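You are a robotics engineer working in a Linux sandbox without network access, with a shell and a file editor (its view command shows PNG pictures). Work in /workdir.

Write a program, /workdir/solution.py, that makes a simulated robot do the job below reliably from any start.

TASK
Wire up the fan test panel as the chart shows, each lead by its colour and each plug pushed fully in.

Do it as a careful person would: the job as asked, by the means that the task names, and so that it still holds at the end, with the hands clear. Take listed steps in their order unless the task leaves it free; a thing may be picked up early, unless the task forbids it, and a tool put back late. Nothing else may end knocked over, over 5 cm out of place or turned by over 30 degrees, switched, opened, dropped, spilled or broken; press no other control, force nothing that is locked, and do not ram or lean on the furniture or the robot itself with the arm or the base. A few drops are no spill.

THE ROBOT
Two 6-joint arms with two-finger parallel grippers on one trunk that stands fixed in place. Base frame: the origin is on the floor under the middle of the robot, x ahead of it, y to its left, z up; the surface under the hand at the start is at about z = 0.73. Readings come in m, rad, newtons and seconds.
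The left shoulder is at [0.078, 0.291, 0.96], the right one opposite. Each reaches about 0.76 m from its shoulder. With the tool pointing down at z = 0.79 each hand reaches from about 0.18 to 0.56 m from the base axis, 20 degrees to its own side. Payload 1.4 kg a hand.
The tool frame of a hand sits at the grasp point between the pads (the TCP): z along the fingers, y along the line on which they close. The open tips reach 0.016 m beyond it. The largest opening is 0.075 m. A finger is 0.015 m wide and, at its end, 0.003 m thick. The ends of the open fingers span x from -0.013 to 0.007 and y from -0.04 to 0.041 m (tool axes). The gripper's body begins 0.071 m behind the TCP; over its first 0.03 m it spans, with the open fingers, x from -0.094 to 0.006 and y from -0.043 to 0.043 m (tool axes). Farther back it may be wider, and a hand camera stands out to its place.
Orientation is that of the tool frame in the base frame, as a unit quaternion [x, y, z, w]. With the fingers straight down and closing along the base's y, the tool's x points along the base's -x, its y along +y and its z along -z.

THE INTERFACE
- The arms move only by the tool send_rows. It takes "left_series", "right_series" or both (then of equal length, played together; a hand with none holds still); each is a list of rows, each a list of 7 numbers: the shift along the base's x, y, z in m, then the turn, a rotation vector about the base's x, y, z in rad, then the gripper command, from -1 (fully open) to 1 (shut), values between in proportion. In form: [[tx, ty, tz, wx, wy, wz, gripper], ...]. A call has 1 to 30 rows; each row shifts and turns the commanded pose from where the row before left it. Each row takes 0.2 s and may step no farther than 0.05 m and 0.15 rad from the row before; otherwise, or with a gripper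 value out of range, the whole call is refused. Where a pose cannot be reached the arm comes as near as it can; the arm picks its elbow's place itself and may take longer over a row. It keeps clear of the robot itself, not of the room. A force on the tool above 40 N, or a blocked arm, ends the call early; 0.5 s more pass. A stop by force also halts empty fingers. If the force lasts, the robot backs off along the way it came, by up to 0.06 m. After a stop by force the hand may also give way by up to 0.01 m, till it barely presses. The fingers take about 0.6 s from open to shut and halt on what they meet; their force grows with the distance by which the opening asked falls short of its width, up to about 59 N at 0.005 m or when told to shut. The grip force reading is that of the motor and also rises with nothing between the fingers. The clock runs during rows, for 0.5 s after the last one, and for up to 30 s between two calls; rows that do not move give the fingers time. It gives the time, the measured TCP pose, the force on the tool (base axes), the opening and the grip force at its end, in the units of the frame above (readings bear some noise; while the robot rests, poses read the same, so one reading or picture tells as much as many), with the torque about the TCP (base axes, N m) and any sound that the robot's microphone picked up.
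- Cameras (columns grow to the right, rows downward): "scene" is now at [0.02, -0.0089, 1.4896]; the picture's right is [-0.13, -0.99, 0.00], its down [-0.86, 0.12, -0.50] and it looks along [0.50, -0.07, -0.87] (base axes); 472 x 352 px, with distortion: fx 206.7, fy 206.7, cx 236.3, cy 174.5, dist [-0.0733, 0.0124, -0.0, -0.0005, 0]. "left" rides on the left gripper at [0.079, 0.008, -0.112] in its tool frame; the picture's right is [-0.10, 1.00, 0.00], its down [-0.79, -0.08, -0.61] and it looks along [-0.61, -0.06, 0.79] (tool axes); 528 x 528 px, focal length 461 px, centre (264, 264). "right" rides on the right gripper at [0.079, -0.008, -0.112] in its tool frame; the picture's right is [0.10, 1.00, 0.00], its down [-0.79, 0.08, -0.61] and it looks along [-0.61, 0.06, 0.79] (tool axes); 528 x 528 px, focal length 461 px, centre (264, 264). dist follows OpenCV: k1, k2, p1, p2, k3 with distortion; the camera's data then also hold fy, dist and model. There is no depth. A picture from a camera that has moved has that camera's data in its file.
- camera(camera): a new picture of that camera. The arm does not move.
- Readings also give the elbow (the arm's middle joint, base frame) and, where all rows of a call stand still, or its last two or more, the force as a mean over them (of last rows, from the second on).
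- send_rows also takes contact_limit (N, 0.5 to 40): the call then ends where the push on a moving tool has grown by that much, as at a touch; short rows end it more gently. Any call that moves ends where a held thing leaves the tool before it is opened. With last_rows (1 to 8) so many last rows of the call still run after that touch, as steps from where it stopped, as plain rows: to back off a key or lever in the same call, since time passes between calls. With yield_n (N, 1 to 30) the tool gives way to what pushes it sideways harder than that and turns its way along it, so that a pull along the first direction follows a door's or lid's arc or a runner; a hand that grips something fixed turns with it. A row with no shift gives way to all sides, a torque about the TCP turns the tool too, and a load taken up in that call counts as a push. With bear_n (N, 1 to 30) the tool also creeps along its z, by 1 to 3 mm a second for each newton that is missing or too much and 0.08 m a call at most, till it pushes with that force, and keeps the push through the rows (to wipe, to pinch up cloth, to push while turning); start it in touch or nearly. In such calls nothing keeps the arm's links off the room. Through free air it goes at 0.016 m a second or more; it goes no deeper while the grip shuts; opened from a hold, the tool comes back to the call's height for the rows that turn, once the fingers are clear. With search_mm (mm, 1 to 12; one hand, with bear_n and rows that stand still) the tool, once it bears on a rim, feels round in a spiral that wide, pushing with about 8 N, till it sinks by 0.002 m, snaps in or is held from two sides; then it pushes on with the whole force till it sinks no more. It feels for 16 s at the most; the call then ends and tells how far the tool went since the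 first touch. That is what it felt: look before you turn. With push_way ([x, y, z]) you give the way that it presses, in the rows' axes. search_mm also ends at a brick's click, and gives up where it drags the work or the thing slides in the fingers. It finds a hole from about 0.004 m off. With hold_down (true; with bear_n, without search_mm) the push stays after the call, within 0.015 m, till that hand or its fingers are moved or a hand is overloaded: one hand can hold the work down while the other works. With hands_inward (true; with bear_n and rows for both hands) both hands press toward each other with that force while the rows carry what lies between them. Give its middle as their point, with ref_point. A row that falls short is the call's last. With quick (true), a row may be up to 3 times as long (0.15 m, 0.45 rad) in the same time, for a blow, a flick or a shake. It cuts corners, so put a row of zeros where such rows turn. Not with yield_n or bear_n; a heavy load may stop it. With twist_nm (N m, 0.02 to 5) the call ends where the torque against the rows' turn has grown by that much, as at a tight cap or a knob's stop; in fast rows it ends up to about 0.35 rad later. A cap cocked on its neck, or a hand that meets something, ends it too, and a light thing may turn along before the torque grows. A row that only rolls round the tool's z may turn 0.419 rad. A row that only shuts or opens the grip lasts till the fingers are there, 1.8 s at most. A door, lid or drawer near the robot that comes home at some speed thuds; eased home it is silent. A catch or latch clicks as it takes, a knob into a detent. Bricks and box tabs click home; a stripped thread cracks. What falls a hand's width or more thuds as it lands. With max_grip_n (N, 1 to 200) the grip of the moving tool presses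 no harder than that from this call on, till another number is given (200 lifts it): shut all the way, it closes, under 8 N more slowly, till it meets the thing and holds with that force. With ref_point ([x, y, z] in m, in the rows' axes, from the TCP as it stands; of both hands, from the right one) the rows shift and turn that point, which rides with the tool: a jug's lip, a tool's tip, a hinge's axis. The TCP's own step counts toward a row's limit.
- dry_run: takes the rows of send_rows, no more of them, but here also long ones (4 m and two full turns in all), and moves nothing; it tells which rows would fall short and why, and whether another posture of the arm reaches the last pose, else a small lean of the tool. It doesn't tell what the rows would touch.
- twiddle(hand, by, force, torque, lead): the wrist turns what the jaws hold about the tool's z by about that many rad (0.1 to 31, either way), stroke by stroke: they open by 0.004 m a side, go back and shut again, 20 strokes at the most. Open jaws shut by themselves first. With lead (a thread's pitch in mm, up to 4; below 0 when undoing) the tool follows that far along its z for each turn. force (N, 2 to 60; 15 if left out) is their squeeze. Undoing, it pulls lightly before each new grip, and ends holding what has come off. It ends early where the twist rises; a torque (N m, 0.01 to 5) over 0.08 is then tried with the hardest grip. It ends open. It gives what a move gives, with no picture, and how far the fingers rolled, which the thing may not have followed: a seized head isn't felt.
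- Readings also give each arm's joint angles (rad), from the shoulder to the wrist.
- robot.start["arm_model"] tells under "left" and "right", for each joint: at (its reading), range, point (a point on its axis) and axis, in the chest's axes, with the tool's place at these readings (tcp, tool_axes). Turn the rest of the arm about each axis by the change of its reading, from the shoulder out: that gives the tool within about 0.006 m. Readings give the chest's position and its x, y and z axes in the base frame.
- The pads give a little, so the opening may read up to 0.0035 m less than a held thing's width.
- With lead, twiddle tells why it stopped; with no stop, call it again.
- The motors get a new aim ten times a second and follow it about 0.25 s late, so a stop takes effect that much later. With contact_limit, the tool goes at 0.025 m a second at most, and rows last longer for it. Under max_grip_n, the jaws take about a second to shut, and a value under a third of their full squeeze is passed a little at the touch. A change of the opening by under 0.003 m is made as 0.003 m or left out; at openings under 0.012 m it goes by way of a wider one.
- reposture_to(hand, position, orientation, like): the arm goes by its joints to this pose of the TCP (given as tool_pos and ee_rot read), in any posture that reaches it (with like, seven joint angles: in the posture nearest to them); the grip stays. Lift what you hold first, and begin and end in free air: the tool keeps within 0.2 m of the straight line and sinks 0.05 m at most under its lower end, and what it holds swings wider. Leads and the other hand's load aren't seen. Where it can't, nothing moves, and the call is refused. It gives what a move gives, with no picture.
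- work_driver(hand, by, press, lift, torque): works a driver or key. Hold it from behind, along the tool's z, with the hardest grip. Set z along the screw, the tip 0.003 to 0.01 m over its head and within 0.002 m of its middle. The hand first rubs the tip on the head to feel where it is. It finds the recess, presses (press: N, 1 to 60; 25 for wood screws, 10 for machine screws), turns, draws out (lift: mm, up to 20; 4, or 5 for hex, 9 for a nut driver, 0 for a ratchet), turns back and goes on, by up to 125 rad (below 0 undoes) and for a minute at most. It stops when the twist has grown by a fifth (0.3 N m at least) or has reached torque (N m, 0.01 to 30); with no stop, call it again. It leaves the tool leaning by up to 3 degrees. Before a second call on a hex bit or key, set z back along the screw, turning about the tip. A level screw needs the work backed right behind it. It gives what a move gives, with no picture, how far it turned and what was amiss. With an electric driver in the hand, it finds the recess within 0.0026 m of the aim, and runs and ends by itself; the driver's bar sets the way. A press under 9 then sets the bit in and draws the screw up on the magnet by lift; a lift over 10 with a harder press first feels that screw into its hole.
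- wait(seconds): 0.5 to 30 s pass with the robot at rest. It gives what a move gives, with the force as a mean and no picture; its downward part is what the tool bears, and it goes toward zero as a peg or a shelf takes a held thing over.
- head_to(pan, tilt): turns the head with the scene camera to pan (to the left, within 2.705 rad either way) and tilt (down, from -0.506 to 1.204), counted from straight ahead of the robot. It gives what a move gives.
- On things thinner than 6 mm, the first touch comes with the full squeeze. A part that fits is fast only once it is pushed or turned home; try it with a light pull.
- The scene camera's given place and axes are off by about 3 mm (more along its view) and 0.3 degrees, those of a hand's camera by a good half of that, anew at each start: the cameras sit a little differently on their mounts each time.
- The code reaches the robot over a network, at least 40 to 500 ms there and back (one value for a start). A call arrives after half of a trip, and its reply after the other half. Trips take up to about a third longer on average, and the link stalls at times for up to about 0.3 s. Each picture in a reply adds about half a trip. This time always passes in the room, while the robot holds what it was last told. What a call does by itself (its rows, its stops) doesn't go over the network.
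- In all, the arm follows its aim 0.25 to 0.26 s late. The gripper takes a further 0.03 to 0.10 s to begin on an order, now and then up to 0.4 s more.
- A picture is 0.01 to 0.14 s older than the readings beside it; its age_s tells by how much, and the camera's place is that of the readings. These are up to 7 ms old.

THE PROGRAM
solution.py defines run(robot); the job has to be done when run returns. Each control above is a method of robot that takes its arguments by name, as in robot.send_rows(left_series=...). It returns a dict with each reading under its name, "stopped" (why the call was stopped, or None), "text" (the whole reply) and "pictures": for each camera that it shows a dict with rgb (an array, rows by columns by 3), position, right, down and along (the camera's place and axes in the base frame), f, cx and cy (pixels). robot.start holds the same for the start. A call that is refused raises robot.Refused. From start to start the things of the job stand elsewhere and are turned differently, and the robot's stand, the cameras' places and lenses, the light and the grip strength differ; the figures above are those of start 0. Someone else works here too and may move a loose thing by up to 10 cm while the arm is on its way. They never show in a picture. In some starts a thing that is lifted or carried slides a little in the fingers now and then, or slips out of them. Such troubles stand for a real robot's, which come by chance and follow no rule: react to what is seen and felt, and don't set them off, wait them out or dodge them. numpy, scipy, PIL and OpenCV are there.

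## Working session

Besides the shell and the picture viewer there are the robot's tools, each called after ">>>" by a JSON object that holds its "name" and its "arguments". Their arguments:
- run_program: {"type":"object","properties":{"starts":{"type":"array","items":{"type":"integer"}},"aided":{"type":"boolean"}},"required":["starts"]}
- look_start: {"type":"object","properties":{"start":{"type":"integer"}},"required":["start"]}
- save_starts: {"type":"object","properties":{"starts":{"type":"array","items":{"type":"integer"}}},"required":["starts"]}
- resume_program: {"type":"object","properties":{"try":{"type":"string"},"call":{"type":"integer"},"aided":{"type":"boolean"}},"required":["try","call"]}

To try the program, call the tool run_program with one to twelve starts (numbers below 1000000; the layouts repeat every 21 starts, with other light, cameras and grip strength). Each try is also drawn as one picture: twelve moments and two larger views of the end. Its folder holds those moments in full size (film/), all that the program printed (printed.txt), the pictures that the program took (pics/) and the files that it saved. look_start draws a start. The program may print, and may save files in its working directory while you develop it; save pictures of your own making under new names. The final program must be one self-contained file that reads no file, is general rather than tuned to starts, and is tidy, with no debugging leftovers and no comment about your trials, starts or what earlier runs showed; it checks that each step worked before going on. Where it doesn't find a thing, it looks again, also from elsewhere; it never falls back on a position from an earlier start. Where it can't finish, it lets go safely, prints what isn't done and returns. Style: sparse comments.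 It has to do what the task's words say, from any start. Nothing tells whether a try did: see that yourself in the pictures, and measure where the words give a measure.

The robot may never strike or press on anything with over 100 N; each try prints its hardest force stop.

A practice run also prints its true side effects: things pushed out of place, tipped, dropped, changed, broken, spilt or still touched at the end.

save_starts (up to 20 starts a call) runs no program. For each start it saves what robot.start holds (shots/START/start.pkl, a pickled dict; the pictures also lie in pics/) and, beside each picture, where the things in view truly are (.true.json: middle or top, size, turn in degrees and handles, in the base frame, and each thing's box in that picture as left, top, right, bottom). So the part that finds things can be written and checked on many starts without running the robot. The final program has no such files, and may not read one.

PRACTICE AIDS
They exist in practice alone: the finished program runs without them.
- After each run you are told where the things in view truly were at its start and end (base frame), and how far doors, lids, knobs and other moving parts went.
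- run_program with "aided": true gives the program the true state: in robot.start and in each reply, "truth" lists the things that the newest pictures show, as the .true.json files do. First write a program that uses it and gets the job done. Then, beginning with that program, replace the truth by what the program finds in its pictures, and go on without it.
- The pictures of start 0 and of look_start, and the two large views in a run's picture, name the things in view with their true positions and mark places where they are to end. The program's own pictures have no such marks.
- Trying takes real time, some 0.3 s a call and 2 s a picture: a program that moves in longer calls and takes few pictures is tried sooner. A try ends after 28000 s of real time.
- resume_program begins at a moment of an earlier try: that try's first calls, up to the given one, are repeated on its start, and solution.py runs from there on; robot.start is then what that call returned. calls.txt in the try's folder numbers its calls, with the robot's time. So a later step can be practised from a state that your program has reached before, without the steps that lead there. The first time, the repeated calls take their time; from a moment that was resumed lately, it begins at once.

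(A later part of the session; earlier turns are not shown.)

```bash
cd /workdir && head -c 29000 src/e_task.py
```

```text
PITCH = np.radians(34)
OPENING = 0.026
CARRY_Z = 0.085
CORD_REACH = 0.3
TOUCH = 2.5
# A plug jams when its tail rides high, and the wrist gives that way under the push.
NOSE_UP = unit(X + 0.03 * Z)


class Hold:
    """A way for an arm to hold a lead: by the barrel, or by the cord at a length behind the shoulder."""

    def __init__(self, arm, pitch=PITCH, length=None, flip=0.0):
        self.arm, self.pitch, self.length, self.flip = arm, pitch, length, flip
        self.opening = 0.016 if length else OPENING

    def pose(self, plug, up=0.0, back=0.0):
        R = attitude(plug.yaw + self.flip, self.pitch)
        if self.length:
            p = plug.shoulder - heading(plug.yaw) * (self.length + back) - R @ (FINGER[4] + FINGER[5]) / 2
            return np.r_[p[:2], 0.0165 + up], R
        p = plug.shoulder - heading(plug.yaw) * (0.032 - 0.02 * (PITCH - self.pitch) + back)
        return np.r_[p[:2], 0.017 + 0.004 * (PITCH - self.pitch) + up], R

    @property
    def hanging(self):
        """How high the hand has to rise for the plug to come clear of the other leads."""
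        return self.length + PIN if self.length else CARRY_Z - 0.017

    def laying(self, plug):
        """Poses that lay the held plug down there; a hanging one touches first and is drawn back."""
        if self.length:
            return [self.pose(plug, self.hanging * t + 0.003, -0.01 - 0.6 * self.length * t) for t in (1, 0.5, 0)] + [self.pose(plug, 0.003)]
        return [self.pose(plug, up) for up in (self.hanging, 0.03, 0.001)]

    def fits(self, plug, boxes):
        return (clearance(self.pose(plug), self.opening, boxes) > 0.004
                and self.arm.reaches(self.pose(plug), self.pose(plug, self.hanging)))


def plug_pose(held, tip):
    """The tool's pose in which the held plug points at the panel with its pin ending there."""
    R = attitude(0, PITCH)
    R = turn(np.cross(R @ held.way, NOSE_UP)) @ R
    return tip - R @ held.tip, R


def plug_box(k):
    return socket(k) + np.array([[-BARREL - RELIEF, -0.008, -0.008], [0, 0.008, 0.008]])


def hindrance(sockets, plugs):
    """How much a lead wired to these sockets would lie in the way of another's loose plugs."""
    middle, half = SOCKET_Y[sockets].mean(), abs(np.diff(SOCKET_Y[sockets])[0]) / 2
    angles = np.linspace(0, np.pi, 40)
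    loop = np.c_[-0.03 - np.sqrt(max(0.19 ** 2 - half ** 2, 0.001)) * np.sin(angles), middle + half * np.cos(angles)]
    apart = [np.linalg.norm(loop - plug.middle[:2], axis=1).min() for plug in plugs]
    return sum(np.exp(-(own / 0.03) ** 2) + 0.3 * (abs(plug.middle[1] - middle) < half) for own, plug in zip(apart, plugs))


class Bench:
    """What the robot knows of the panel and the leads, and how it looks for more."""

    def __init__(self, robot):
        self.robot = robot
        chest = np.array(robot.start['chest position'])
        chains = {side: Chain(robot.start['arm_model'][side], chest) for side in ('left', 'right')}
        self.calibration = Calibration(chains)
        self.arms = [Arm(robot, side, chain, self.calibration) for side, chain in chains.items()]
        self.lettering = Lettering()
        self.chart = None
        self.taken, self.done = set(), set()
        self.places, self.tried, self.laid = {}, [], None

    @property
    def boxes(self):
        return PANEL + [WALL] + [plug_box(k) for k in self.taken]

    def sockets(self, colour):
        return [k for k, own in enumerate(self.chart) if own == colour]

    def together(self, rows, settle=0):
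        count = max(map(len, rows)) + settle
        reply = self.robot.send_rows(**{arm.side + '_series': own + arm.still(count - len(own))
                                        for arm, own in zip(self.arms, rows)})
        for arm in self.arms:
            arm.take_in(reply)

    def rest_joints(self, arm):
        return arm.chain.inverse(np.array([0.27, 0.47 * arm.sign, 1.02]), attitude(0, 0.25), arm.chain.at)

    def park(self, arm):
        if not arm.parked:
            goal = self.calibration.pose(arm.side, self.rest_joints(arm), np.zeros(2))
            arm.move(*arm.route(goal, self.boxes))
            arm.parked = True

    def use(self, arm):
        for other in self.arms:
            if other is not arm:
                self.park(other)

    def nearest_arms(self, place):
        side = self.calibration.to_base(place, np.eye(3))[0][1]
        return sorted(self.arms, key=lambda arm: -arm.sign * side)

    def head_view(self):
        view = View(self.robot.camera(camera='scene')['pictures']['scene'])
        view.p, view.R = self.calibration.to_panel(view.p, view.R)
        return view

    def find_panel(self):
        self.together([arm.rows_to(self.rest_joints(arm)) for arm in self.arms])
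        for pan, tilt in ((0.0, 0.9), (0.2, 0.8), (-0.2, 0.8), (0.0, 0.7), (0.35, 0.9), (0.1, 1.0)):
            self.robot.head_to(pan=pan, tilt=tilt)
            view = View(self.robot.camera(camera='scene')['pictures']['scene'])
            score, origin, yaw = locate_panel(view)
            note('panel', score, origin * 1000, yaw)
            self.calibration.x[:4] = *origin, yaw
            view.p, view.R = self.calibration.to_panel(view.p, view.R)
            self.chart = read_chart(view) if score > 0.1 else None
            if self.chart:
                return self.note_places(view)
        raise Setback('the panel or its chart was not found')

    def note_places(self, view):
        """Rough places of the loose plugs from a head picture; the table's rim and the robot's shadows count for less."""
        for arm in self.arms:
            hand = view.project(hand_points(*arm.pose, arm.width)).astype(np.int32)
            cv2.fillConvexPoly(view.free, cv2.convexHull(hand), 0)
        for colour in {self.chart[k] for k in range(len(NAMES)) if k not in self.taken}:
            plugs = find_plugs(view, colour, self.boxes, (-0.1, 0.03), (0.2, 0.54))
            for plug in plugs:
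                plug.score *= ramp(abs(plug.middle[1]), 0.7, 0.4) * ramp(plug.middle[0], -0.4, -0.18)
            self.places[colour] = sorted(plugs, key=lambda plug: -plug.score)[:4]
            note(colour, *[np.r_[plug.middle[:2] * 1000, np.degrees(plug.yaw), plug.score] for plug in self.places[colour]])
        show(view, *[plug for plugs in self.places.values() for plug in plugs[:2]], tag='scene')

    def calibrate(self):
        """Both hands look at the panel from a few sides."""
        shots = {arm: [] for arm in self.arms}
        middle = -self.calibration.x[1]
        for x, y, z, pitch, grip in ((-0.15, 0.25, 0.15, 30, GAP), (-0.15, 0.14, 0.17, 15, 0), (-0.11, 0.2, 0.09, 30, 0)):
            self.together([arm.rows((np.array([x, y * arm.sign + middle / 2, z]), attitude(0, np.radians(pitch))), grip=grip)
                           for arm in self.arms], settle=2)
            for arm, own in shots.items():
                own.append(arm.shoot())
                if len(own) == 2:
                    arm.mount = locate_fingers([shot[:2] for shot in own], arm.mount)
                for shot in [] if len(own) < 2 else own if len(own) == 2 else own[-1:]:
                    self.look(arm, shot)

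    def look(self, arm, shot=None):
        view = arm.look(self.lettering, shot)
        if view.registered and len(view.empty) >= 3 and not self.taken and not arm.held:
            self.lettering.learn(view)
        show(view)
        return view

    def overview_pose(self, arm, place):
        out = self.calibration.to_base(place, np.eye(3))[0] - arm.chain.points[0]
        for share, pitch, back in itertools.product((0, 0.5, 1), (0, 10, 20), (0.06, 0.02, 0.1, -0.02)):
            yaw = share * np.arctan2(out[1], out[0])
            p = place - heading(yaw) * (back + 0.003 * pitch)
            pose = np.array([min(p[0], -0.1), min(p[1], 0.55), 0.165]), attitude(yaw, np.radians(pitch))
            if arm.reaches(pose) and clearance(pose, GAP, self.boxes) > 0.015:
                return pose
        return None

    def overview(self, arms, place):
        """A view from above by the first of these arms that gets there."""
        for arm in arms:
            pose = self.overview_pose(arm, place)
            if pose:
                self.use(arm)
                arm.move(*arm.route(pose, self.boxes), grip=GAP, settle=1)
                return self.look(arm)
        return None

    def tries_at(self, plug):
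        return sum(old.colour == plug.colour and norm(old.middle - plug.middle) < 0.015 for old in self.tried)

    def search_places(self, colour):
        """Where to look for a lead's plugs: where they last were, where the head sees them, then everywhere."""
        for fresh in (False, True):
            if fresh:
                for arm in self.arms:
                    self.park(arm)
                self.note_places(self.head_view())
            hints = list(self.places[colour])
            while hints:
                near = [plug for plug in hints if norm(plug.middle - hints[0].middle) < 0.12][:2]
                hints = [plug for plug in hints if plug not in near]
                yield np.mean([plug.middle for plug in near], 0), near
        for y, x in itertools.product(np.arange(0.5, -0.51, -0.125), (-0.06, -0.22)):
            yield np.array([x, y, AXIS_Z]), []

    def socket_gaps(self, view, sockets):
        """For each of these sockets in full view, how far its plug stands off the face; infinite if it is empty."""
        gaps = {}
        for k in sockets if view.registered else []:
            if k in view.empty:
                gaps[k] = np.inf
            elif (view.at(view.project(socket(k) - np.outer([0, 0.02, 0.04], X)), view.free) > 0.99).all():
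                fit = fit_plug(view, Plug(self.chart[k], socket(k) - 0.002 * X, X), [0.004, 0.0004, 0.0004, 0.02, 0.02], False)
                if fit and fit.score > 0.7:
                    gaps[k] = -fit.shoulder[0]
        note('gaps', {NAMES[k]: round(gap * 1000, 1) for k, gap in gaps.items()})
        return gaps


class Wiring(Bench):
    # Planning

    def order(self):
        """The leads in the order in which their cords come to lie least on loose plugs."""
        cost = {(a, b): hindrance(self.sockets(a), self.places[b][:2]) for a, b in itertools.permutations(COLOURS, 2)}
        return min(itertools.permutations(COLOURS), key=lambda order: sum(cost[pair] for pair in itertools.combinations(order, 2)))

    def can_insert(self, arm, k):
        return arm.reaches(*((socket(k) + [x, 0, 0.01], attitude(0, PITCH)) for x in (-0.028, -0.072)), margin=0.12)

    def inserting_hold(self, plug, k):
        """A hold by which one arm can take the plug straight to the socket, if there is one."""
        for arm in sorted(self.nearest_arms((plug.middle + socket(k)) / 2), key=lambda arm: arm.parked):
            if self.can_insert(arm, k) and Hold(arm).fits(plug, self.boxes):
                return Hold(arm)
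        return None

    def pairing(self, plugs, sockets):
        """Which plug goes first, and where. The ends stay uncrossed if the cord allows it."""
        plugs, sockets = sorted(plugs, key=lambda plug: -plug.middle[1]), sorted(sockets)
        if len(plugs) == 2 and len(sockets) == 2:
            first = int(plugs[0].middle[1] + plugs[1].middle[1] > SOCKET_Y[sockets].sum())
            if norm(plugs[1 - first].shoulder - socket(sockets[first])) < CORD_REACH:
                return plugs[first], sockets[first]
        return min(itertools.product(plugs, sockets), key=lambda pair: norm(pair[0].shoulder - socket(pair[1])))

    def spot(self, colour, sockets):
        """A view with loose plugs of that colour in it, and those plugs."""
        for place, hints in self.search_places(colour):
            arms = self.nearest_arms(place)
            if hints:
                plug, k = self.pairing([Plug(colour, hint.shoulder, X) for hint in hints], sockets)
                hold = self.inserting_hold(plug, k)
                arms.sort(key=lambda arm: not hold or arm is not hold.arm)
            view = self.overview(arms, place + Y * 0.03 * ((len(self.tried) + 1) % 3 - 1) * bool(hints and self.tries_at(hints[0])))
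            plugs = lying_plugs(view, colour, self.boxes, place, 0.17) if view else []
            note('found', *[np.r_[plug.middle * 1000, np.degrees(plug.yaw), plug.score] for plug in plugs])
            show(view, *plugs, tag='lying ' + colour) if view else None  # dev
            plugs = [plug for plug in plugs if self.tries_at(plug) < 4 and plug.score > 0.7 * plugs[0].score][:len(sockets)]
            if plugs:
                self.places[colour] = plugs + [old for old in self.places[colour] if norm(old.middle - place) > 0.12]
                return view, plugs
        self.tried = []
        raise Setback(f'no loose {colour} plug was found')

    def free_spot(self, plug, k, hold):
        """A clear place on the table where the hold can lay the plug, and from which it can be taken to socket k."""
        yaw = np.sign(plug.yaw) * 1.3 if hold.flip else 0.0
        mates = [socket(m) for m in self.sockets(plug.colour) if m in self.taken or m == k]
        spots = [Plug(plug.colour, p, heading(yaw)) for p in mesh(np.arange(-0.17, -0.05, 0.02), np.arange(-0.42, 0.43, 0.02), AXIS_Z).reshape(-1, 3)
                 if all(norm(p - mate) < CORD_REACH + 0.04 for mate in mates)]
        spots = [spot for spot in spots if hold.arm.reaches(*hold.laying(spot)[::len(hold.laying(spot)) - 1]) and hold.fits(spot, self.boxes)]
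        handy = [spot for spot in spots if all(self.inserting_hold(Plug(plug.colour, spot.shoulder + [dx, dy, 0], heading(yaw)), k)
                                               for dx, dy, yaw in ((0.01, 0.02, -0.2), (-0.01, -0.02, 0.2)))]
        if not spots:
            raise Setback('no place to put the plug down')
        target = (plug.shoulder + socket(k) - 0.1 * X) / 2
        nearest = min(handy or spots, key=lambda spot: norm(spot.shoulder - target))
        spots = [spot for spot in handy or spots if abs(spot.shoulder[1] - nearest.shoulder[1]) < 0.14]
        view = self.overview([hold.arm], np.mean([spot.middle for spot in spots], 0))
        if view is None:
            return nearest
        lead = np.where(view.free > 0, clutter(view), 0.2)

        def cost(spot):
            patch = view.project(spot.points(mesh(np.arange(-0.05, 0.02, 0.002), np.arange(-0.028, 0.029, 0.002), -0.003)))
            return view.at(patch, lead, 0.2).mean() + 0.1 * norm(spot.shoulder - nearest.shoulder)

        best = min(spots, key=cost)
        show(view, best, tag='spot')
        return best

    def cord_hold(self, view, plug):
        """A hold on the plug's cord where that lies free, and the plug as if the cord were straight from there."""
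        for again in (False, True):
            if again:
                place = trace_cord(view, plug)[-1]
                view = self.overview(self.nearest_arms(place), place) or view
            for (length, straight), flip in ((stretch, flip) for flip in (0.0, np.pi) for stretch in free_stretches(view, plug)):
                for arm, pitch in itertools.product(self.nearest_arms(plug.middle), (0.23, 0.0)):
                    hold = Hold(arm, pitch, length, flip)
                    if hold.fits(straight, self.boxes):
                        show(view, plug, straight, tag='cord')
                        return hold, straight
        return None

    # Handling

    def pick(self, hold, plug):
        arm = hold.arm
        self.use(arm)
        way = arm.route(hold.pose(plug, 0.065), self.boxes)
        for _ in range(3):
            arm.move(*way, hold.pose(plug, 0.025), grip=OPENING, settle=1)
            view = self.look(arm)
            fit = fit_plug(view, plug, [0.003 if view.registered else 0.005, 0.004, 0.0007, 0.1, 0.02])
            show(view, fit, tag='hover')
            if fit is None or fit.score < (0.45 if plug.colour in HUES else 0.2) or not filled(view, fit):
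                raise Setback('the plug is not where it was seen')
            note('hover', fit.score, (fit.shoulder - plug.shoulder) * 1000, np.degrees(wrap(fit.yaw - plug.yaw)))
            settled = norm(fit.shoulder - plug.shoulder) < 0.007 and abs(wrap(fit.yaw - plug.yaw)) < 0.12
            plug, way = fit, []
            if settled:
                break
        arm.reach(hold.pose(plug, 0.012), hold.pose(plug), step=0.012)
        own = plug.into(*arm.pose)
        arm.set_grip(0)
        arm.held = arm.grasped = Plug(plug.colour, own.shoulder * [1, 0, 1], unit(own.way * [1, 0, 1]))
        if not 0.0105 < arm.width < 0.0133:
            raise Setback(f'the grip reads {arm.width * 1000:.1f} mm')
        back = next((back for back in (0.025, 0.012) if arm.reaches(hold.pose(plug, 0, back), hold.pose(plug, hold.hanging, back))), 0)
        arm.move(hold.pose(plug, 0.008, back), hold.pose(plug, hold.hanging, back), step=0.025)
        self.check_held(arm)

    def pinch(self, hold, plug):
        """Takes the cord and draws its plug out from under whatever lies on it."""
        arm = hold.arm
        self.use(arm)
        arm.move(*arm.route(hold.pose(plug, 0.065), self.boxes), hold.pose(plug, 0.03), grip=hold.opening, settle=1)
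        view = self.look(arm)
        across = np.arange(-0.008, 0.0081, 0.0005)
        patch = plug.points(mesh(np.linspace(-0.006, 0.006, 5) - hold.length, across, 0))
        profile = gaussian_filter1d(view.at(view.project(patch), colours(view).of[plug.colour] * view.free).mean(0)[:, 0], 3)
        show(view, plug, tag='hover cord')
        note('cord', profile.max(), across[profile.argmax()] * 1000)
        if profile.max() < 0.4:
            raise Setback('the cord is not where it was seen')
        plug = Plug(plug.colour, plug.points(Y * across[np.argmax(profile - 20 * abs(across))]), plug.way)
        arm.reach(hold.pose(plug, 0.012), hold.pose(plug), step=0.012)
        arm.set_grip(0)
        note('pinched', arm.width * 1000)
        if not 0.001 < arm.width < 0.006:
            raise Setback(f'the grip on the cord reads {arm.width * 1000:.1f} mm')
        back = next((back for back in (0.06, 0.04, 0.02) if arm.reaches(hold.pose(plug, 0.01, back), hold.pose(plug, hold.hanging, back))), 0)
        arm.move(hold.pose(plug, 0.012, back), hold.pose(plug, hold.hanging, back), step=0.02)
        show(self.look(arm), tag='drawn')  # dev
        if arm.width < 0.001:
            raise Setback('the cord has left the fingers')

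    def check_held(self, arm):
        """Looks at the plug in the hand, since it may have slid."""
        view = self.look(arm)
        if arm.width < 0.009:
            raise Setback('the plug has left the fingers')
        guess = arm.grasped.out_of(*view.tool)
        fit = fit_plug(view, guess, [0.0012, 0.0005, 0.0012, 0.01, 0.02], False)
        wide = fit_plug(view, guess, [0.003, 0.0005, 0.004, 0.01, 0.12], False)
        note('fits', fit and fit.score, wide and wide.score, wide and (wide.tip - guess.tip) * 1000)
        if wide and wide.score > max(0.5, fit.score + 0.25 if fit else 0):
            fit, arm.grasped = wide, wide.into(*view.tool)
            note('SLID', (wide.tip - guess.tip) * 1000)
        show(view, fit, tag='held')
        if fit and fit.score > 0.35:
            arm.held = fit.into(*view.tool)
        note('held', arm.held.shoulder * 1000, arm.held.way, 'tip', arm.tip * 1000)
        return view

    def carry(self, arm, goal):
        """Poses that take what the hand holds over the wired leads to above the goal, clear of the sockets."""
        p, R = arm.pose
        start, above = ((np.array([min(p[0], -0.1), p[1], max(p[2], CARRY_Z)]), R) for p, R in ((p, R), goal))
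        start = start if arm.reaches(start, margin=0.0) else (p, R)
        return [start] + arm.route(above if arm.reaches(above, margin=0.0) else goal, self.boxes, start)

    def put_down(self, hold, spot):
        poses = hold.laying(spot)
        hold.arm.move(*self.carry(hold.arm, poses[0]), *poses, step=0.03)
        self.let_go(hold.arm)
        self.places[spot.colour].insert(0, spot)

    def let_go(self, arm):
        """Opens the fingers and draws them off by the first way that is within reach."""
        p, R = arm.pose
        arm.held, arm.push = None, np.zeros(6)
        arm.send(arm.rows_to(arm.q, grip=OPENING - 0.002) + arm.still(2))
        inward = 0.03 * np.sign(self.calibration.to_panel(arm.chain.points[0], R)[0][1] - p[1])
        for back, aside in ((1, 0), (0, 0), (1, inward)):
            poses = (p + R @ [0.008, 0, -0.02] * [back, back, 1], R), (np.r_[p[:2] + [-0.02 * back, aside], max(p[2], 0.05) + 0.045], R)
            if arm.reaches(*poses, margin=0.0):
                return arm.move(*poses, step=0.025)

    def approach(self, arm, k):
        """Ends with the pin just before the socket, the shoulder's backlash taken up the way the push will load it."""
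        goal = plug_pose(arm.held, socket(k) + [-0.006, 0, -0.003])
        out = self.calibration.to_base(*goal)[0] - arm.chain.points[0]
        side = np.sign(out[1])
        return [(goal[0] + [-0.03, 0.005 * side, 0.01], goal[1]), (goal[0] + [-0.008, 0.004 * side, 0], goal[1]), goal]

    def slide_held(self, arm, view, distance):
        """Moves the estimate of the held plug along the line of sight, where the picture tells least."""
        ray = arm.tip - view.p
        shift = (ray / ray[0] * distance) @ arm.pose[1]
        arm.held, arm.grasped = (Plug(plug.colour, plug.shoulder + shift, plug.way) for plug in (arm.held, arm.grasped))

    def enter(self, arm, k):
        """Gets the pin into the socket's mouth. Tells whether it has snapped home already."""
        poses = self.approach(arm, k)
        arm.move(*self.carry(arm, poses[0]), *poses, step=0.03)
        for offset in ([0, 0], [0, 0], [0, 1.8], [0, -1.8], [1.8, 0], [-1.8, 0]):
            goal = socket(k) + np.r_[0, offset] / 1000
            self.check_held(arm)
            if abs((attitude(0, PITCH) @ arm.held.way)[2]) > 0.25:
                raise Setback('the plug has turned in the fingers')
            arm.steer(goal, 0.0007, 3)
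            arm.press([TOUCH])
            view = self.check_held(arm)
            if arm.tip[0] < -0.0015:
                arm.press([2 * TOUCH, 2 * TOUCH, TOUCH])
                self.slide_held(arm, view, max(0.0, -arm.tip[0]))
            arm.steer(goal, 0.0008, 3)
            touched = arm.tip[0]
            _, heard = arm.press([7, 12, 13, 7, TOUCH])
            note('test', 'touched', touched * 1000, 'tip', (arm.tip - socket(k)) * 1000, heard)
            if 'snap' in heard or arm.tip[0] > min(touched + 0.0035, 0.0065):
                return 'snap' in heard
            self.slide_held(arm, view, float(np.clip(0.0005 - touched, -0.002, 0.002)))
            arm.move(*self.approach(arm, k)[1:])
        raise Setback('the pin did not find the socket')

    def seat(self, arm, k, forces=(21, 24, 27, 30, 34, 34, 38)):
        """Pushes harder and harder till the plug snaps home, each time with less load across it."""
        relief = np.array([0, 0, -0.001])
        for force in forces:
            base = arm.lead(*plug_pose(arm.held, socket(k) + relief + X * min(arm.tip[0], PIN)), arm.q)[0]
            _, heard = arm.press([*np.arange(8, force, 6), force, force, force, *np.arange(force - 8, 0, -8), 1], base)
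            off = arm.tip - socket(k)
            note('seat', force, 'tip', off * 1000, heard)
            if 'snap' in heard:
                return True
            if off[0] < 0.003 or norm(off[1:]) > 0.009:
                break
            relief = np.clip(relief - 0.7 * off * [0, 1, 1], -0.006, 0.006)
        return False

    def insert(self, arm, k):
        snapped = self.enter(arm, k) or self.seat(arm, k)
        note('RESULT', NAMES[k], snapped)
        if not snapped and arm.tip[0] < 0.007:
            raise Setback('the plug did not go in')
        self.taken.add(k)
        if snapped:
            self.done.add(k)
        self.let_go(arm)

    def push_home(self, k, gap):
        """Takes a plug that sticks in its socket and pushes it again."""
        arm = next(arm for arm in self.nearest_arms(socket(k)) if self.can_insert(arm, k))
        plug = Plug(self.chart[k], socket(k) - X * gap, X)
        p, R = Hold(arm).pose(plug, SOCKET_Z - AXIS_Z)
        self.use(arm)
        arm.move(*arm.route((p + [-0.02, 0, 0.045], R), self.boxes), grip=OPENING - 0.002, settle=1)
        self.look(arm)
        arm.reach((p + R @ [0.008, 0, -0.02], R), (p, R), step=0.015)
        own = plug.into(*arm.pose)
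        arm.set_grip(0)
        arm.held = arm.grasped = Plug(plug.colour, own.shoulder * [1, 0, 1], own.way)
        if arm.width > 0.009 and self.seat(arm, k, (24, 30, 34)):
            self.done.add(k)
        self.let_go(arm)

    def advance(self, colour, sockets):
        """One step with a lead: a plug goes into its socket, or to a place from which it can."""
        view, plugs = self.spot(colour, sockets)
        plug, k = self.pairing(plugs, sockets)
        if self.laid and self.laid[1] in sockets:
            plug, k = next(((plug, self.laid[1]) for plug in plugs if norm(plug.middle - self.laid[0].middle) < 0.05), (plug, k))
        by_cord = is_covered(view, plug) != (self.tries_at(plug) >= 2)
        note('PLAN', colour, NAMES[k], plug.shoulder * 1000, np.degrees(plug.yaw), 'by cord' * int(by_cord), 'try', self.tries_at(plug))
        self.tried.append(plug)
        direct, self.laid = self.inserting_hold(plug, k), None
        holds = [Hold(arm, pitch) for pitch in (PITCH, 0.25, 0.0) for arm in self.nearest_arms(plug.middle)]
        hold = direct or next((hold for hold in holds if hold.fits(plug, self.boxes)), None)
        hold, held = (self.cord_hold(view, plug) if by_cord or not hold else None) or (hold, plug)
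        if not hold:
            raise Setback('no hand gets at the plug')
        spot = None if hold is direct else self.free_spot(plug, k, hold)
        (self.pinch if hold.length else self.pick)(hold, held)
        self.places[colour].remove(plug)
        if spot:
            note('MOVE', colour, 'by cord' if hold.length else 'by barrel', spot.shoulder * 1000)
            self.put_down(hold, spot)
            self.laid = spot, k
        else:
            self.insert(hold.arm, k)

    def recover(self):
        """Lays down whatever a hand holds and lifts the hand."""
        for arm in self.arms:
            p, R = arm.pose
            if arm.grip == 0 and arm.width > 0.001 and p[2] > 0.03:
                for x in (min(p[0], -0.12), -0.1, p[0]):
                    poses = (np.r_[x, p[1:]], R), (np.r_[x, p[1], 0.021], R)
                    if arm.reaches(*poses, margin=0.0):
                        arm.send(arm.rows(*poses, step=0.03))
                        break
            if arm.held:
                self.places[arm.held.colour].insert(0, arm.held.out_of(*arm.pose))
            if arm.pose[0][2] < 0.08:
                self.let_go(arm)
            arm.held = None

    def attempt(self, step, *arguments):
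        try:
            return step(*arguments)
        except Setback as setback:
            note('SETBACK', setback)
        try:
            self.recover()
        except Setback as setback:
            note('SETBACK in recovery', setback)

    def inspect(self):
        """Looks at every plug in the panel; one that has come out is wired anew, one that stands off is pushed again."""
        gaps = {}
        for k in sorted(self.taken):
            for aside in (0.02, -0.02, 0.05):
                if k not in gaps:
                    place = socket(k) - 0.04 * X - aside * Y
                    view = self.attempt(self.overview, self.nearest_arms(place), place)
                    gaps = {**(self.socket_gaps(view, self.taken) if view else {}), **gaps}
                    show(view, tag='inspect') if view else None  # dev
        for k in sorted(self.taken):
            if gaps.get(k) == np.inf:
                self.taken.discard(k)
                self.done.discard(k)
            elif gaps.get(k, 0) > 0.0015 or k not in self.done:
                self.done.discard(k)
                note('PUSH AGAIN', NAMES[k], gaps.get(k))
                self.attempt(self.push_home, k, max(gaps.get(k, 0.003), 0))

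    def work(self):
        self.find_panel()
        self.calibrate()
        order = self.order()
        note('ORDER', order)
        for _ in range(3):
            for colour in order:
                for _ in range(10):
                    sockets = [k for k in self.sockets(colour) if k not in self.taken]
                    if sockets:
                        self.attempt(self.advance, colour, sockets)
            self.inspect()
            if len(self.done) == len(NAMES):
                break
        for arm in self.arms:
            self.attempt(self.park, arm)
        show(self.head_view(), tag='end')  # dev


def run(robot):
    job = Wiring(robot)
    try:
        job.work()
    except Setback as setback:
 
```

```bash
cd /workdir && tail -c 600 src/e_task.py; echo ------; cat src/c_plugs.py
```

```text
            if sockets:
                        self.attempt(self.advance, colour, sockets)
            self.inspect()
            if len(self.done) == len(NAMES):
                break
        for arm in self.arms:
            self.attempt(self.park, arm)
        show(self.head_view(), tag='end')  # dev


def run(robot):
    job = Wiring(robot)
    try:
        job.work()
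    except Setback as setback:
        print('Stopped:', setback)
    missing = [name for k, name in enumerate(NAMES) if k not in job.done]
    print('Not done: ' + ', '.join(missing) if missing else 'All leads are wired.')
------
def ramp(value, low, high):
    return np.clip((value - low) / (high - low), 0, 1)


class Colours:
    """How much each pixel of a view looks like each lead colour (0 to 1), judged against the table."""

    def __init__(self, view):
        def shrink(image):
            return cv2.resize(image, (image.shape[1] // 4, image.shape[0] // 4), interpolation=cv2.INTER_AREA)

        table = shrink(view.free) > 0.99
        spots = view.on_table(np.stack(np.indices(table.shape)[::-1], -1) * 4 + 1.5)
        table &= ~view.blocked(spots, *PANEL[0] + [[-0.002], [0.002]]) & inside(spots, TABLE)
        rgb = view.rgb if view.dist is not None else cv2.GaussianBlur(view.rgb, (0, 0), 0.7)
        usual = np.median(shrink(rgb)[table] if table.sum() > 100 else rgb[view.free > 0], 0)
        a, b, light = np.moveaxis(log_colour(np.log((rgb + 8) / (usual + 8)).astype(np.float32)), -1, 0)
        chroma, hue = np.hypot(a, b), np.degrees(np.arctan2(b, a))
        self.of = {}
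        for colour, own in HUES.items():
            width, full = (35, 0.55) if colour in ('green', 'blue') else (16, 0.8)
            self.of[colour] = ramp(chroma, 0.12, full) * ramp(abs((hue - own + 180) % 360 - 180), width, width - 6)
        plain = ramp(chroma, 0.35, 0.2)
        self.bare = (chroma < 0.17) & (light < 0.3) & (light > -0.6)
        weight = (table & (shrink(self.bare.astype(np.float32)) > 0.9)).astype(np.float32)
        size = 2 if view.dist is not None else int(np.clip(3.0 / view.p[2], 8, 24))
        filled = gaussian_filter(shrink(light) * weight, size / 2) / (gaussian_filter(weight, size / 2) + 1e-4)
        ground = np.clip(np.where(weight > 0, shrink(light), filled) * 100 + 128, 0, 255).astype(np.uint8)
        ground = (cv2.resize(cv2.medianBlur(ground, 2 * size + 1), light.shape[::-1]).astype(np.float32) - 128) / 100
        self.of['black'] = plain * ramp(ground - light, 0.3, 0.6)
        self.deep = ramp(ground - light, 0.5, 0.8)
        self.of['white'] = plain * ramp(light - ground, 0.1, 0.3)

    def foreign(self, colour, among=COLOURS):
        return np.max([self.of[other] for other in among if other != colour], 0)


def colours(view):
    view.colours = view.colours or Colours(view)
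    return view.colours


def edge_strength(view):
    """How sharp an edge each pixel lies on (0 to 1), for eight directions of its normal."""
    if view.edges is None:
        gy, gx = np.gradient(cv2.GaussianBlur(np.log(view.rgb + 15), (0, 0), 1.3), axis=(0, 1))
        slopes = np.array([np.linalg.norm(gx * np.cos(a) + gy * np.sin(a), axis=2) for a in np.arange(8) * np.pi / 8])
        view.edges = np.tanh(np.maximum(slopes - np.roll(slopes, 4, 0), 0) / 0.08)
    return view.edges


class Plug:
    def __init__(self, colour, shoulder, way, score=0.0):
        self.colour, self.shoulder, self.way, self.score = colour, shoulder, way, score

    @property
    def yaw(self):
        return float(np.arctan2(self.way[1], self.way[0]))

    @property
    def middle(self):
        return self.shoulder - self.way * BARREL / 2

    @property
    def tip(self):
        return self.shoulder + self.way * PIN

    @property
    def axes(self):
        across = unit(np.cross(Z, self.way))
        return np.array([self.way, across, np.cross(self.way, across)])

    def points(self, local):
        return self.shoulder + local @ self.axes

    def out_of(self, p, R):
        return Plug(self.colour, p + R @ self.shoulder, R @ self.way, self.score)

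    def into(self, p, R):
        return Plug(self.colour, (self.shoulder - p) @ R, self.way @ R, self.score)

    def overlaps(self, other):
        a, b = (plug.points(np.outer(np.linspace(-BARREL, 0, 7), X))[:, :2] for plug in (self, other))
        return np.linalg.norm(a[:, None] - b, axis=2).min() < 0.0085

    def reversed(self):
        return Plug(self.colour, self.shoulder - self.way * BARREL, -self.way, self.score)


def plug_templates(step):
    """Kernels for the barrel, its flanks, its tail and the room ahead of it, at every 10 degrees."""
    reach = int(0.046 / step)
    dx, dy = np.mgrid[-reach:reach + 1, -reach:reach + 1] * step
    for yaw in np.radians(np.arange(-180, 180, 10)):
        s, t = dx * np.cos(yaw) + dy * np.sin(yaw), abs(dy * np.cos(yaw) - dx * np.sin(yaw))
        parts = [(abs(s) < 0.013) & (t < 0.0055), (abs(s) < 0.02) & (t > 0.0115) & (t < 0.017),
                 (s < -0.02) & (s > -0.042) & (t < 0.003), (s > 0.026) & (s < 0.042) & (t < 0.004)]
        yield yaw, [(part / part.sum()).astype(np.float32) for part in parts]


def mesh(xs, ys, zs):
    return np.stack(np.meshgrid(xs, ys, zs, indexing='ij'), -1)


def find_plugs(view, colour, boxes, around, reach, least=0.3):
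    """Rough poses of the plugs of that colour that lie on the table, best first. The boxes hide what is behind them."""
    step = 0.002
    spans = (np.arange(middle - half, middle + half, step) for middle, half in zip(around, np.add(reach, [0.04, 0.04])))
    grid = mesh(*spans, AXIS_Z)[:, :, 0]
    seen = view.warp(grid, view.free) * inside(grid, TABLE)
    for low, high in boxes:
        seen[view.blocked(grid, low, high)] = 0
    flat = view.warp(grid, colours(view).of[colour].astype(np.float32)) * seen
    best, way = np.zeros_like(flat), np.zeros_like(flat)
    for yaw, (barrel, flanks, tail, ahead) in plug_templates(step):
        score = cv2.filter2D(flat, -1, 0.85 * barrel - 0.7 * flanks + 0.25 * tail - 0.3 * ahead)
        way[score > best] = yaw
        best = np.maximum(best, score)
    bare = view.warp(grid, colours(view).bare.astype(np.float32))
    best *= ramp(gaussian_filter(bare * seen, 12) / (gaussian_filter(seen, 12) + 0.01), 0.25, 0.5)
    rows, columns = np.nonzero((best == maximum_filter(best, 7)) & (best > least))
    plugs = []
    for i, j in sorted(zip(rows, columns), key=lambda ij: -best[ij]):
        plug = Plug(colour, grid[i, j] + heading(way[i, j]) * BARREL / 2, heading(way[i, j]), float(best[i, j]))
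        if all(norm(plug.middle - other.middle) > 0.012 for other in plugs):
            plugs.append(plug)
    return plugs


def plug_outline(view, plug):
    """Points (along the plug, across it, up) on its outline in this view, with their normals in the picture."""
    angles = np.linspace(0, 2 * np.pi, 40, endpoint=False)

    def hull(rings):
        points = np.concatenate([np.c_[np.full(40, s), r * np.cos(angles), r * np.sin(angles)] for s, r in rings])
        uv = view.project(plug.points(points)).astype(np.float32)
        order = cv2.convexHull(uv, returnPoints=False)[:, 0]
        return points[order], uv[order]

    barrel = hull([(0, RADIUS - 0.001), (-0.001, RADIUS), (0.001 - BARREL, RADIUS), (-BARREL, RADIUS - 0.001)])
    relief = hull([(-BARREL, 0.0043), (-BARREL - RELIEF, 0.0027)])
    cord = hull([(-BARREL - RELIEF, 0.0024), (-BARREL - RELIEF - 0.02, 0.0045)])
    pin = hull([(0, 0.0022), (PIN, 0.0022)])
    points, normals = [], []
    for (corners, uv), others in ((barrel, (relief, cord, pin)), (relief, (barrel, cord))):
        corners, uv = np.r_[corners, corners[:1]], np.r_[uv, uv[:1]]
        length = np.r_[0, np.cumsum(np.linalg.norm(np.diff(uv, axis=0), axis=1))]
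        for s in np.arange(0, length[-1], max(2.0, length[-1] / 70)):
            k = np.searchsorted(length, s, 'right') - 1
            t = (s - length[k]) / (length[k + 1] - length[k])
            pixel = (uv[k] + t * (uv[k + 1] - uv[k])).tolist()
            if all(cv2.pointPolygonTest(other[1], pixel, True) < -1 for other in others):
                points.append(corners[k] + t * (corners[k + 1] - corners[k]))
                normal = unit(uv[k + 1] - uv[k])[::-1] * [1, -1]
                normals.append(normal * np.sign(normal @ (pixel - uv.mean(0))))
    return np.reshape(points, (-1, 3)), np.reshape(normals, (-1, 2))


def fit_plug(view, plug, spread, on_table=True):
    """Fits a plug's outline. Spread: the guess's deviations along, across, up, in yaw and in pitch.

    The score is the share of the outline in sight that was found. Black and white tell only on the table.
    """
    edges, own = edge_strength(view), colours(view).of[plug.colour]
    covered = np.maximum(colours(view).foreign(plug.colour, HUES), 1 - view.free)
    trust = 0.7 if plug.colour in HUES else 0.5 if on_table else 0.0

    def pose(x):
        way = unit(plug.way + x[3:] @ plug.axes[1:])
        return Plug(plug.colour, plug.middle + x[:3] @ plug.axes + way * BARREL / 2, way)

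    def merit(uv, normals):
        def look_up(image, offset=0, layer=()):
            u, v = np.moveaxis(np.clip(np.round(uv + offset * normals), 0, len(own) - 1).astype(int), -1, 0)
            return image[layer + (v, u)]

        sharp = look_up(edges, 0, (np.round(np.arctan2(normals[..., 1], normals[..., 0]) * 8 / np.pi).astype(int) % 8,))
        hidden = (look_up(covered, -3) > 0.4) | (uv.min(-1) < 2) | (uv.max(-1) > len(own) - 3)
        return np.where(hidden, 0.25, sharp * (1 - trust + trust * ramp(look_up(own, -3) - look_up(own, 3), 0, 0.6))), hidden

    points, normals = plug_outline(view, plug)
    if len(points) < 20:
        return None
    random, best = np.random.default_rng(0), np.zeros((1, 5))
    for count, scale in ((2000, 1.2), (60, 0.3), (40, 0.1)):
        xs = np.concatenate([best, *(best + scale * random.normal(size=(count, len(best), 5)) * spread)])
        lever = points + X * BARREL / 2
        local = points + xs[:, None, :3] + np.cross(np.c_[0 * xs[:, 0], -xs[:, 4], xs[:, 3]][:, None], lever)
        scores = merit(view.project(plug.points(local)), normals)[0].mean(1) - 0.015 * ((xs / spread) ** 2).sum(1)
        best = xs[np.argsort(-scores)[:15]]
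    # Neighbouring edge points err alike, the more so where a shadow passes for the plug.
    x, logs, weight = best[0], np.log(view.rgb + 15), 0.25 if plug.colour in HUES else 0.06
    for span in (3, 2):
        points, normals = plug_outline(view, pose(x))
        uv, offsets = view.project(pose(x).points(points)), np.arange(-span - 3, span + 3.1, 0.5)
        line, i = uv[:, None] + normals[:, None] * offsets[:, None], np.arange(len(uv))
        value, hidden = merit(line, normals[:, None])
        slope = np.linalg.norm(gaussian_filter1d(view.at(line, view.rgb if plug.colour in HUES else logs), 1.6, axis=1, order=1), axis=2)
        k = (value * np.sqrt(slope) * np.exp(-0.3 * (offsets / span) ** 2))[:, 6:-6].argmax(1) + 6
        in_sight = ~hidden[:, len(offsets) // 2]
        good = in_sight & (value[i, k] > 0.35)
        if good.sum() < 12:
            return None
        for _ in range(2):
            k = k + np.argmax([slope[i, k - 1], slope[i, k], slope[i, k + 1]], 0) - 1
        found, start = uv + normals * (offsets[0] + 0.5 * peak(slope, k))[:, None], x
        x, _, weights = robust_fit(lambda x: ((view.project(pose(x).points(points)) - found) * normals).sum(1)[good],
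                                   np.full(good.sum(), 0.6), np.diag(np.square(spread)) * weight, start=start)
    fitted = pose(x)
    good[good] = weights > 0.3
    fitted.score = good.sum() / max((0.7 if on_table else 0.4) * len(uv), in_sight.sum())
    front = (points[:, 0] > -0.0015) & (normals @ unit(view.project(fitted.tip) - view.project(fitted.middle)) > 0.5)
    if on_table and good[front].sum() < 2:
        fitted.score /= 2
    return fitted


def filled(view, plug):
    """Whether the barrel shows the plug's own colour wherever no cord lies over it."""
    sight = unit(plug.middle - view.p)
    across = unit(np.cross(sight, plug.way))
    body = plug.middle + mesh(np.linspace(-0.011, 0.011, 9), np.linspace(-0.0048, 0.0048, 5), 0)[..., :2] @ [plug.way, across]
    uv = view.project(body)
    own = (view.at(uv, colours(view).of[plug.colour] * view.free) > 0.4).mean()
    other = (view.at(uv, np.maximum(colours(view).foreign(plug.colour), 1 - view.free), 1) > 0.3).mean()
    return own > 0.4 and own + other > (0.7 if plug.colour == 'white' else 0.85)


def has_tail(view, plug):
    """How clearly a cord leaves the plug's rear."""
    own = np.maximum(colours(view).of[plug.colour], 0.4 * colours(view).foreign(plug.colour))
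    rays = mesh(np.linspace(-0.3, 0.3, 9), np.linspace(0.004, 0.032, 8), 0)[:, :, 0]
    local = np.stack([-BARREL - rays[..., 1], rays[..., 0] * rays[..., 1], -0.1 * rays[..., 1]], -1)
    uv = view.project(plug.points(local))
    return np.where(view.at(uv, view.free) > 0.99, view.at(uv, own), 0.4).mean(1).max()


def lying_plugs(view, colour, boxes, around, reach):
    """The plugs of that colour on the table near a place, surest first."""
    fits = [fit_plug(view, guess, [0.005, 0.002, 0.001, 0.15, 0.03])
            for rough in find_plugs(view, colour, boxes, around, reach)[:6] for guess in (rough, rough.reversed())]
    fits = [plug for plug in fits if plug and plug.score > 0.4 and filled(view, plug) and has_tail(view, plug) > 0.3]
    plugs = []
    for plug in sorted(fits, key=lambda plug: -plug.score - 0.6 * has_tail(view, plug)):
        if not any(plug.overlaps(other) for other in plugs):
            plugs.append(plug)
    return plugs


def clutter(view, without=None):
    """How surely each pixel shows some lead; a mere shadow counts for little."""
    maps = colours(view).of
    return np.max([own * colours(view).deep if colour == 'black' else own for colour, own in maps.items() if colour != without], 0)


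def is_covered(view, plug):
    """Whether a cord lies over the plug or where the fingers are to come down."""
    body = np.zeros(view.grey.shape, np.uint8)
    outline = view.project(plug.points(plug_outline(view, plug)[0])).astype(np.int32)
    cv2.fillConvexPoly(body, cv2.convexHull(outline), 1)
    reach = round(0.003 * view.f[0] / norm(plug.middle - view.p))
    body = cv2.dilate(body, np.ones((2 * reach + 1,) * 2, np.uint8))
    lead = np.where(body, colours(view).foreign(plug.colour, list(HUES) + ['white'] * (plug.colour != 'black')), clutter(view))
    if plug.colour == 'black':
        lead = np.maximum(lead, colours(view).of['white'])
    uv = view.project(plug.points(mesh(np.arange(-0.036, -0.003, 0.001), np.arange(-0.015, 0.0151, 0.001), 0)))
    area = (view.at(uv, lead * view.free) > 0.5).sum()
    note('cover', plug.colour, area)
    return area > 55


def trace_cord(view, plug):
    """Points every 5 mm along the plug's cord, as far as it shows."""
    own = colours(view).of[plug.colour]
    hidden = np.maximum(colours(view).foreign(plug.colour), 1 - view.free)
    reward = gaussian_filter(np.maximum(own * view.free, 0.6 * hidden), 2.0) - 0.45
    paths, yaws, scores = plug.points(-X * (BARREL + RELIEF))[None, None], np.array([plug.yaw + np.pi]), np.zeros(1)
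    paths[..., 2] = 2 * CORD_R
    bends = np.linspace(-0.36, 0.36, 7)
    for _ in range(36):
        yaws = (yaws[:, None] + bends).ravel()
        paths = np.repeat(paths, len(bends), 0)
        ends = paths[:, -1] + 0.005 * np.c_[np.cos(yaws), np.sin(yaws), 0 * yaws]
        scores = (scores[:, None] - 2.5 * bends ** 2).ravel() + view.at(view.project(ends), reward)
        order = np.argsort(-scores)
        keep = order[np.sort(np.unique(np.round(np.c_[ends[order] / 0.0012, yaws[order] / 0.15]), axis=0, return_index=True)[1])[:80]]
        paths, yaws, scores = np.concatenate([paths, ends[:, None]], 1)[keep], yaws[keep], scores[keep]
    return paths[0, :1 + np.argmax(np.cumsum(view.at(view.project(paths[0]), reward, -0.1)))]


def free_stretches(view, plug):
    """Places where the plug's cord can be pinched, nearest first.

    Each is given as the length of lead from there to the shoulder and the plug as if that were straight.
    """
    path, lead = trace_cord(view, plug), np.maximum(clutter(view), 1 - view.free)
    flanks = np.r_[np.arange(-0.012, -0.0045, 0.001), np.arange(0.005, 0.0125, 0.001)]
    for k in range(2, len(path) - 2):
        way, length = unit(path[k - 2] - path[k + 2]), BARREL + RELIEF + 0.005 * k
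        straight = Plug(plug.colour, path[k] + way * length, way)
        along = np.linspace(-0.01, 0.01, 11) - length
        core, sides = (view.project(straight.points(mesh(along, across, 0))) for across in ([-0.001, 0, 0.001], flanks))
        if (view.at(core, colours(view).of[plug.colour]).max(1) > 0.4).all() and (view.at(sides, lead, 1) > 0.5).mean() < 0.05:
            yield length, straight
```

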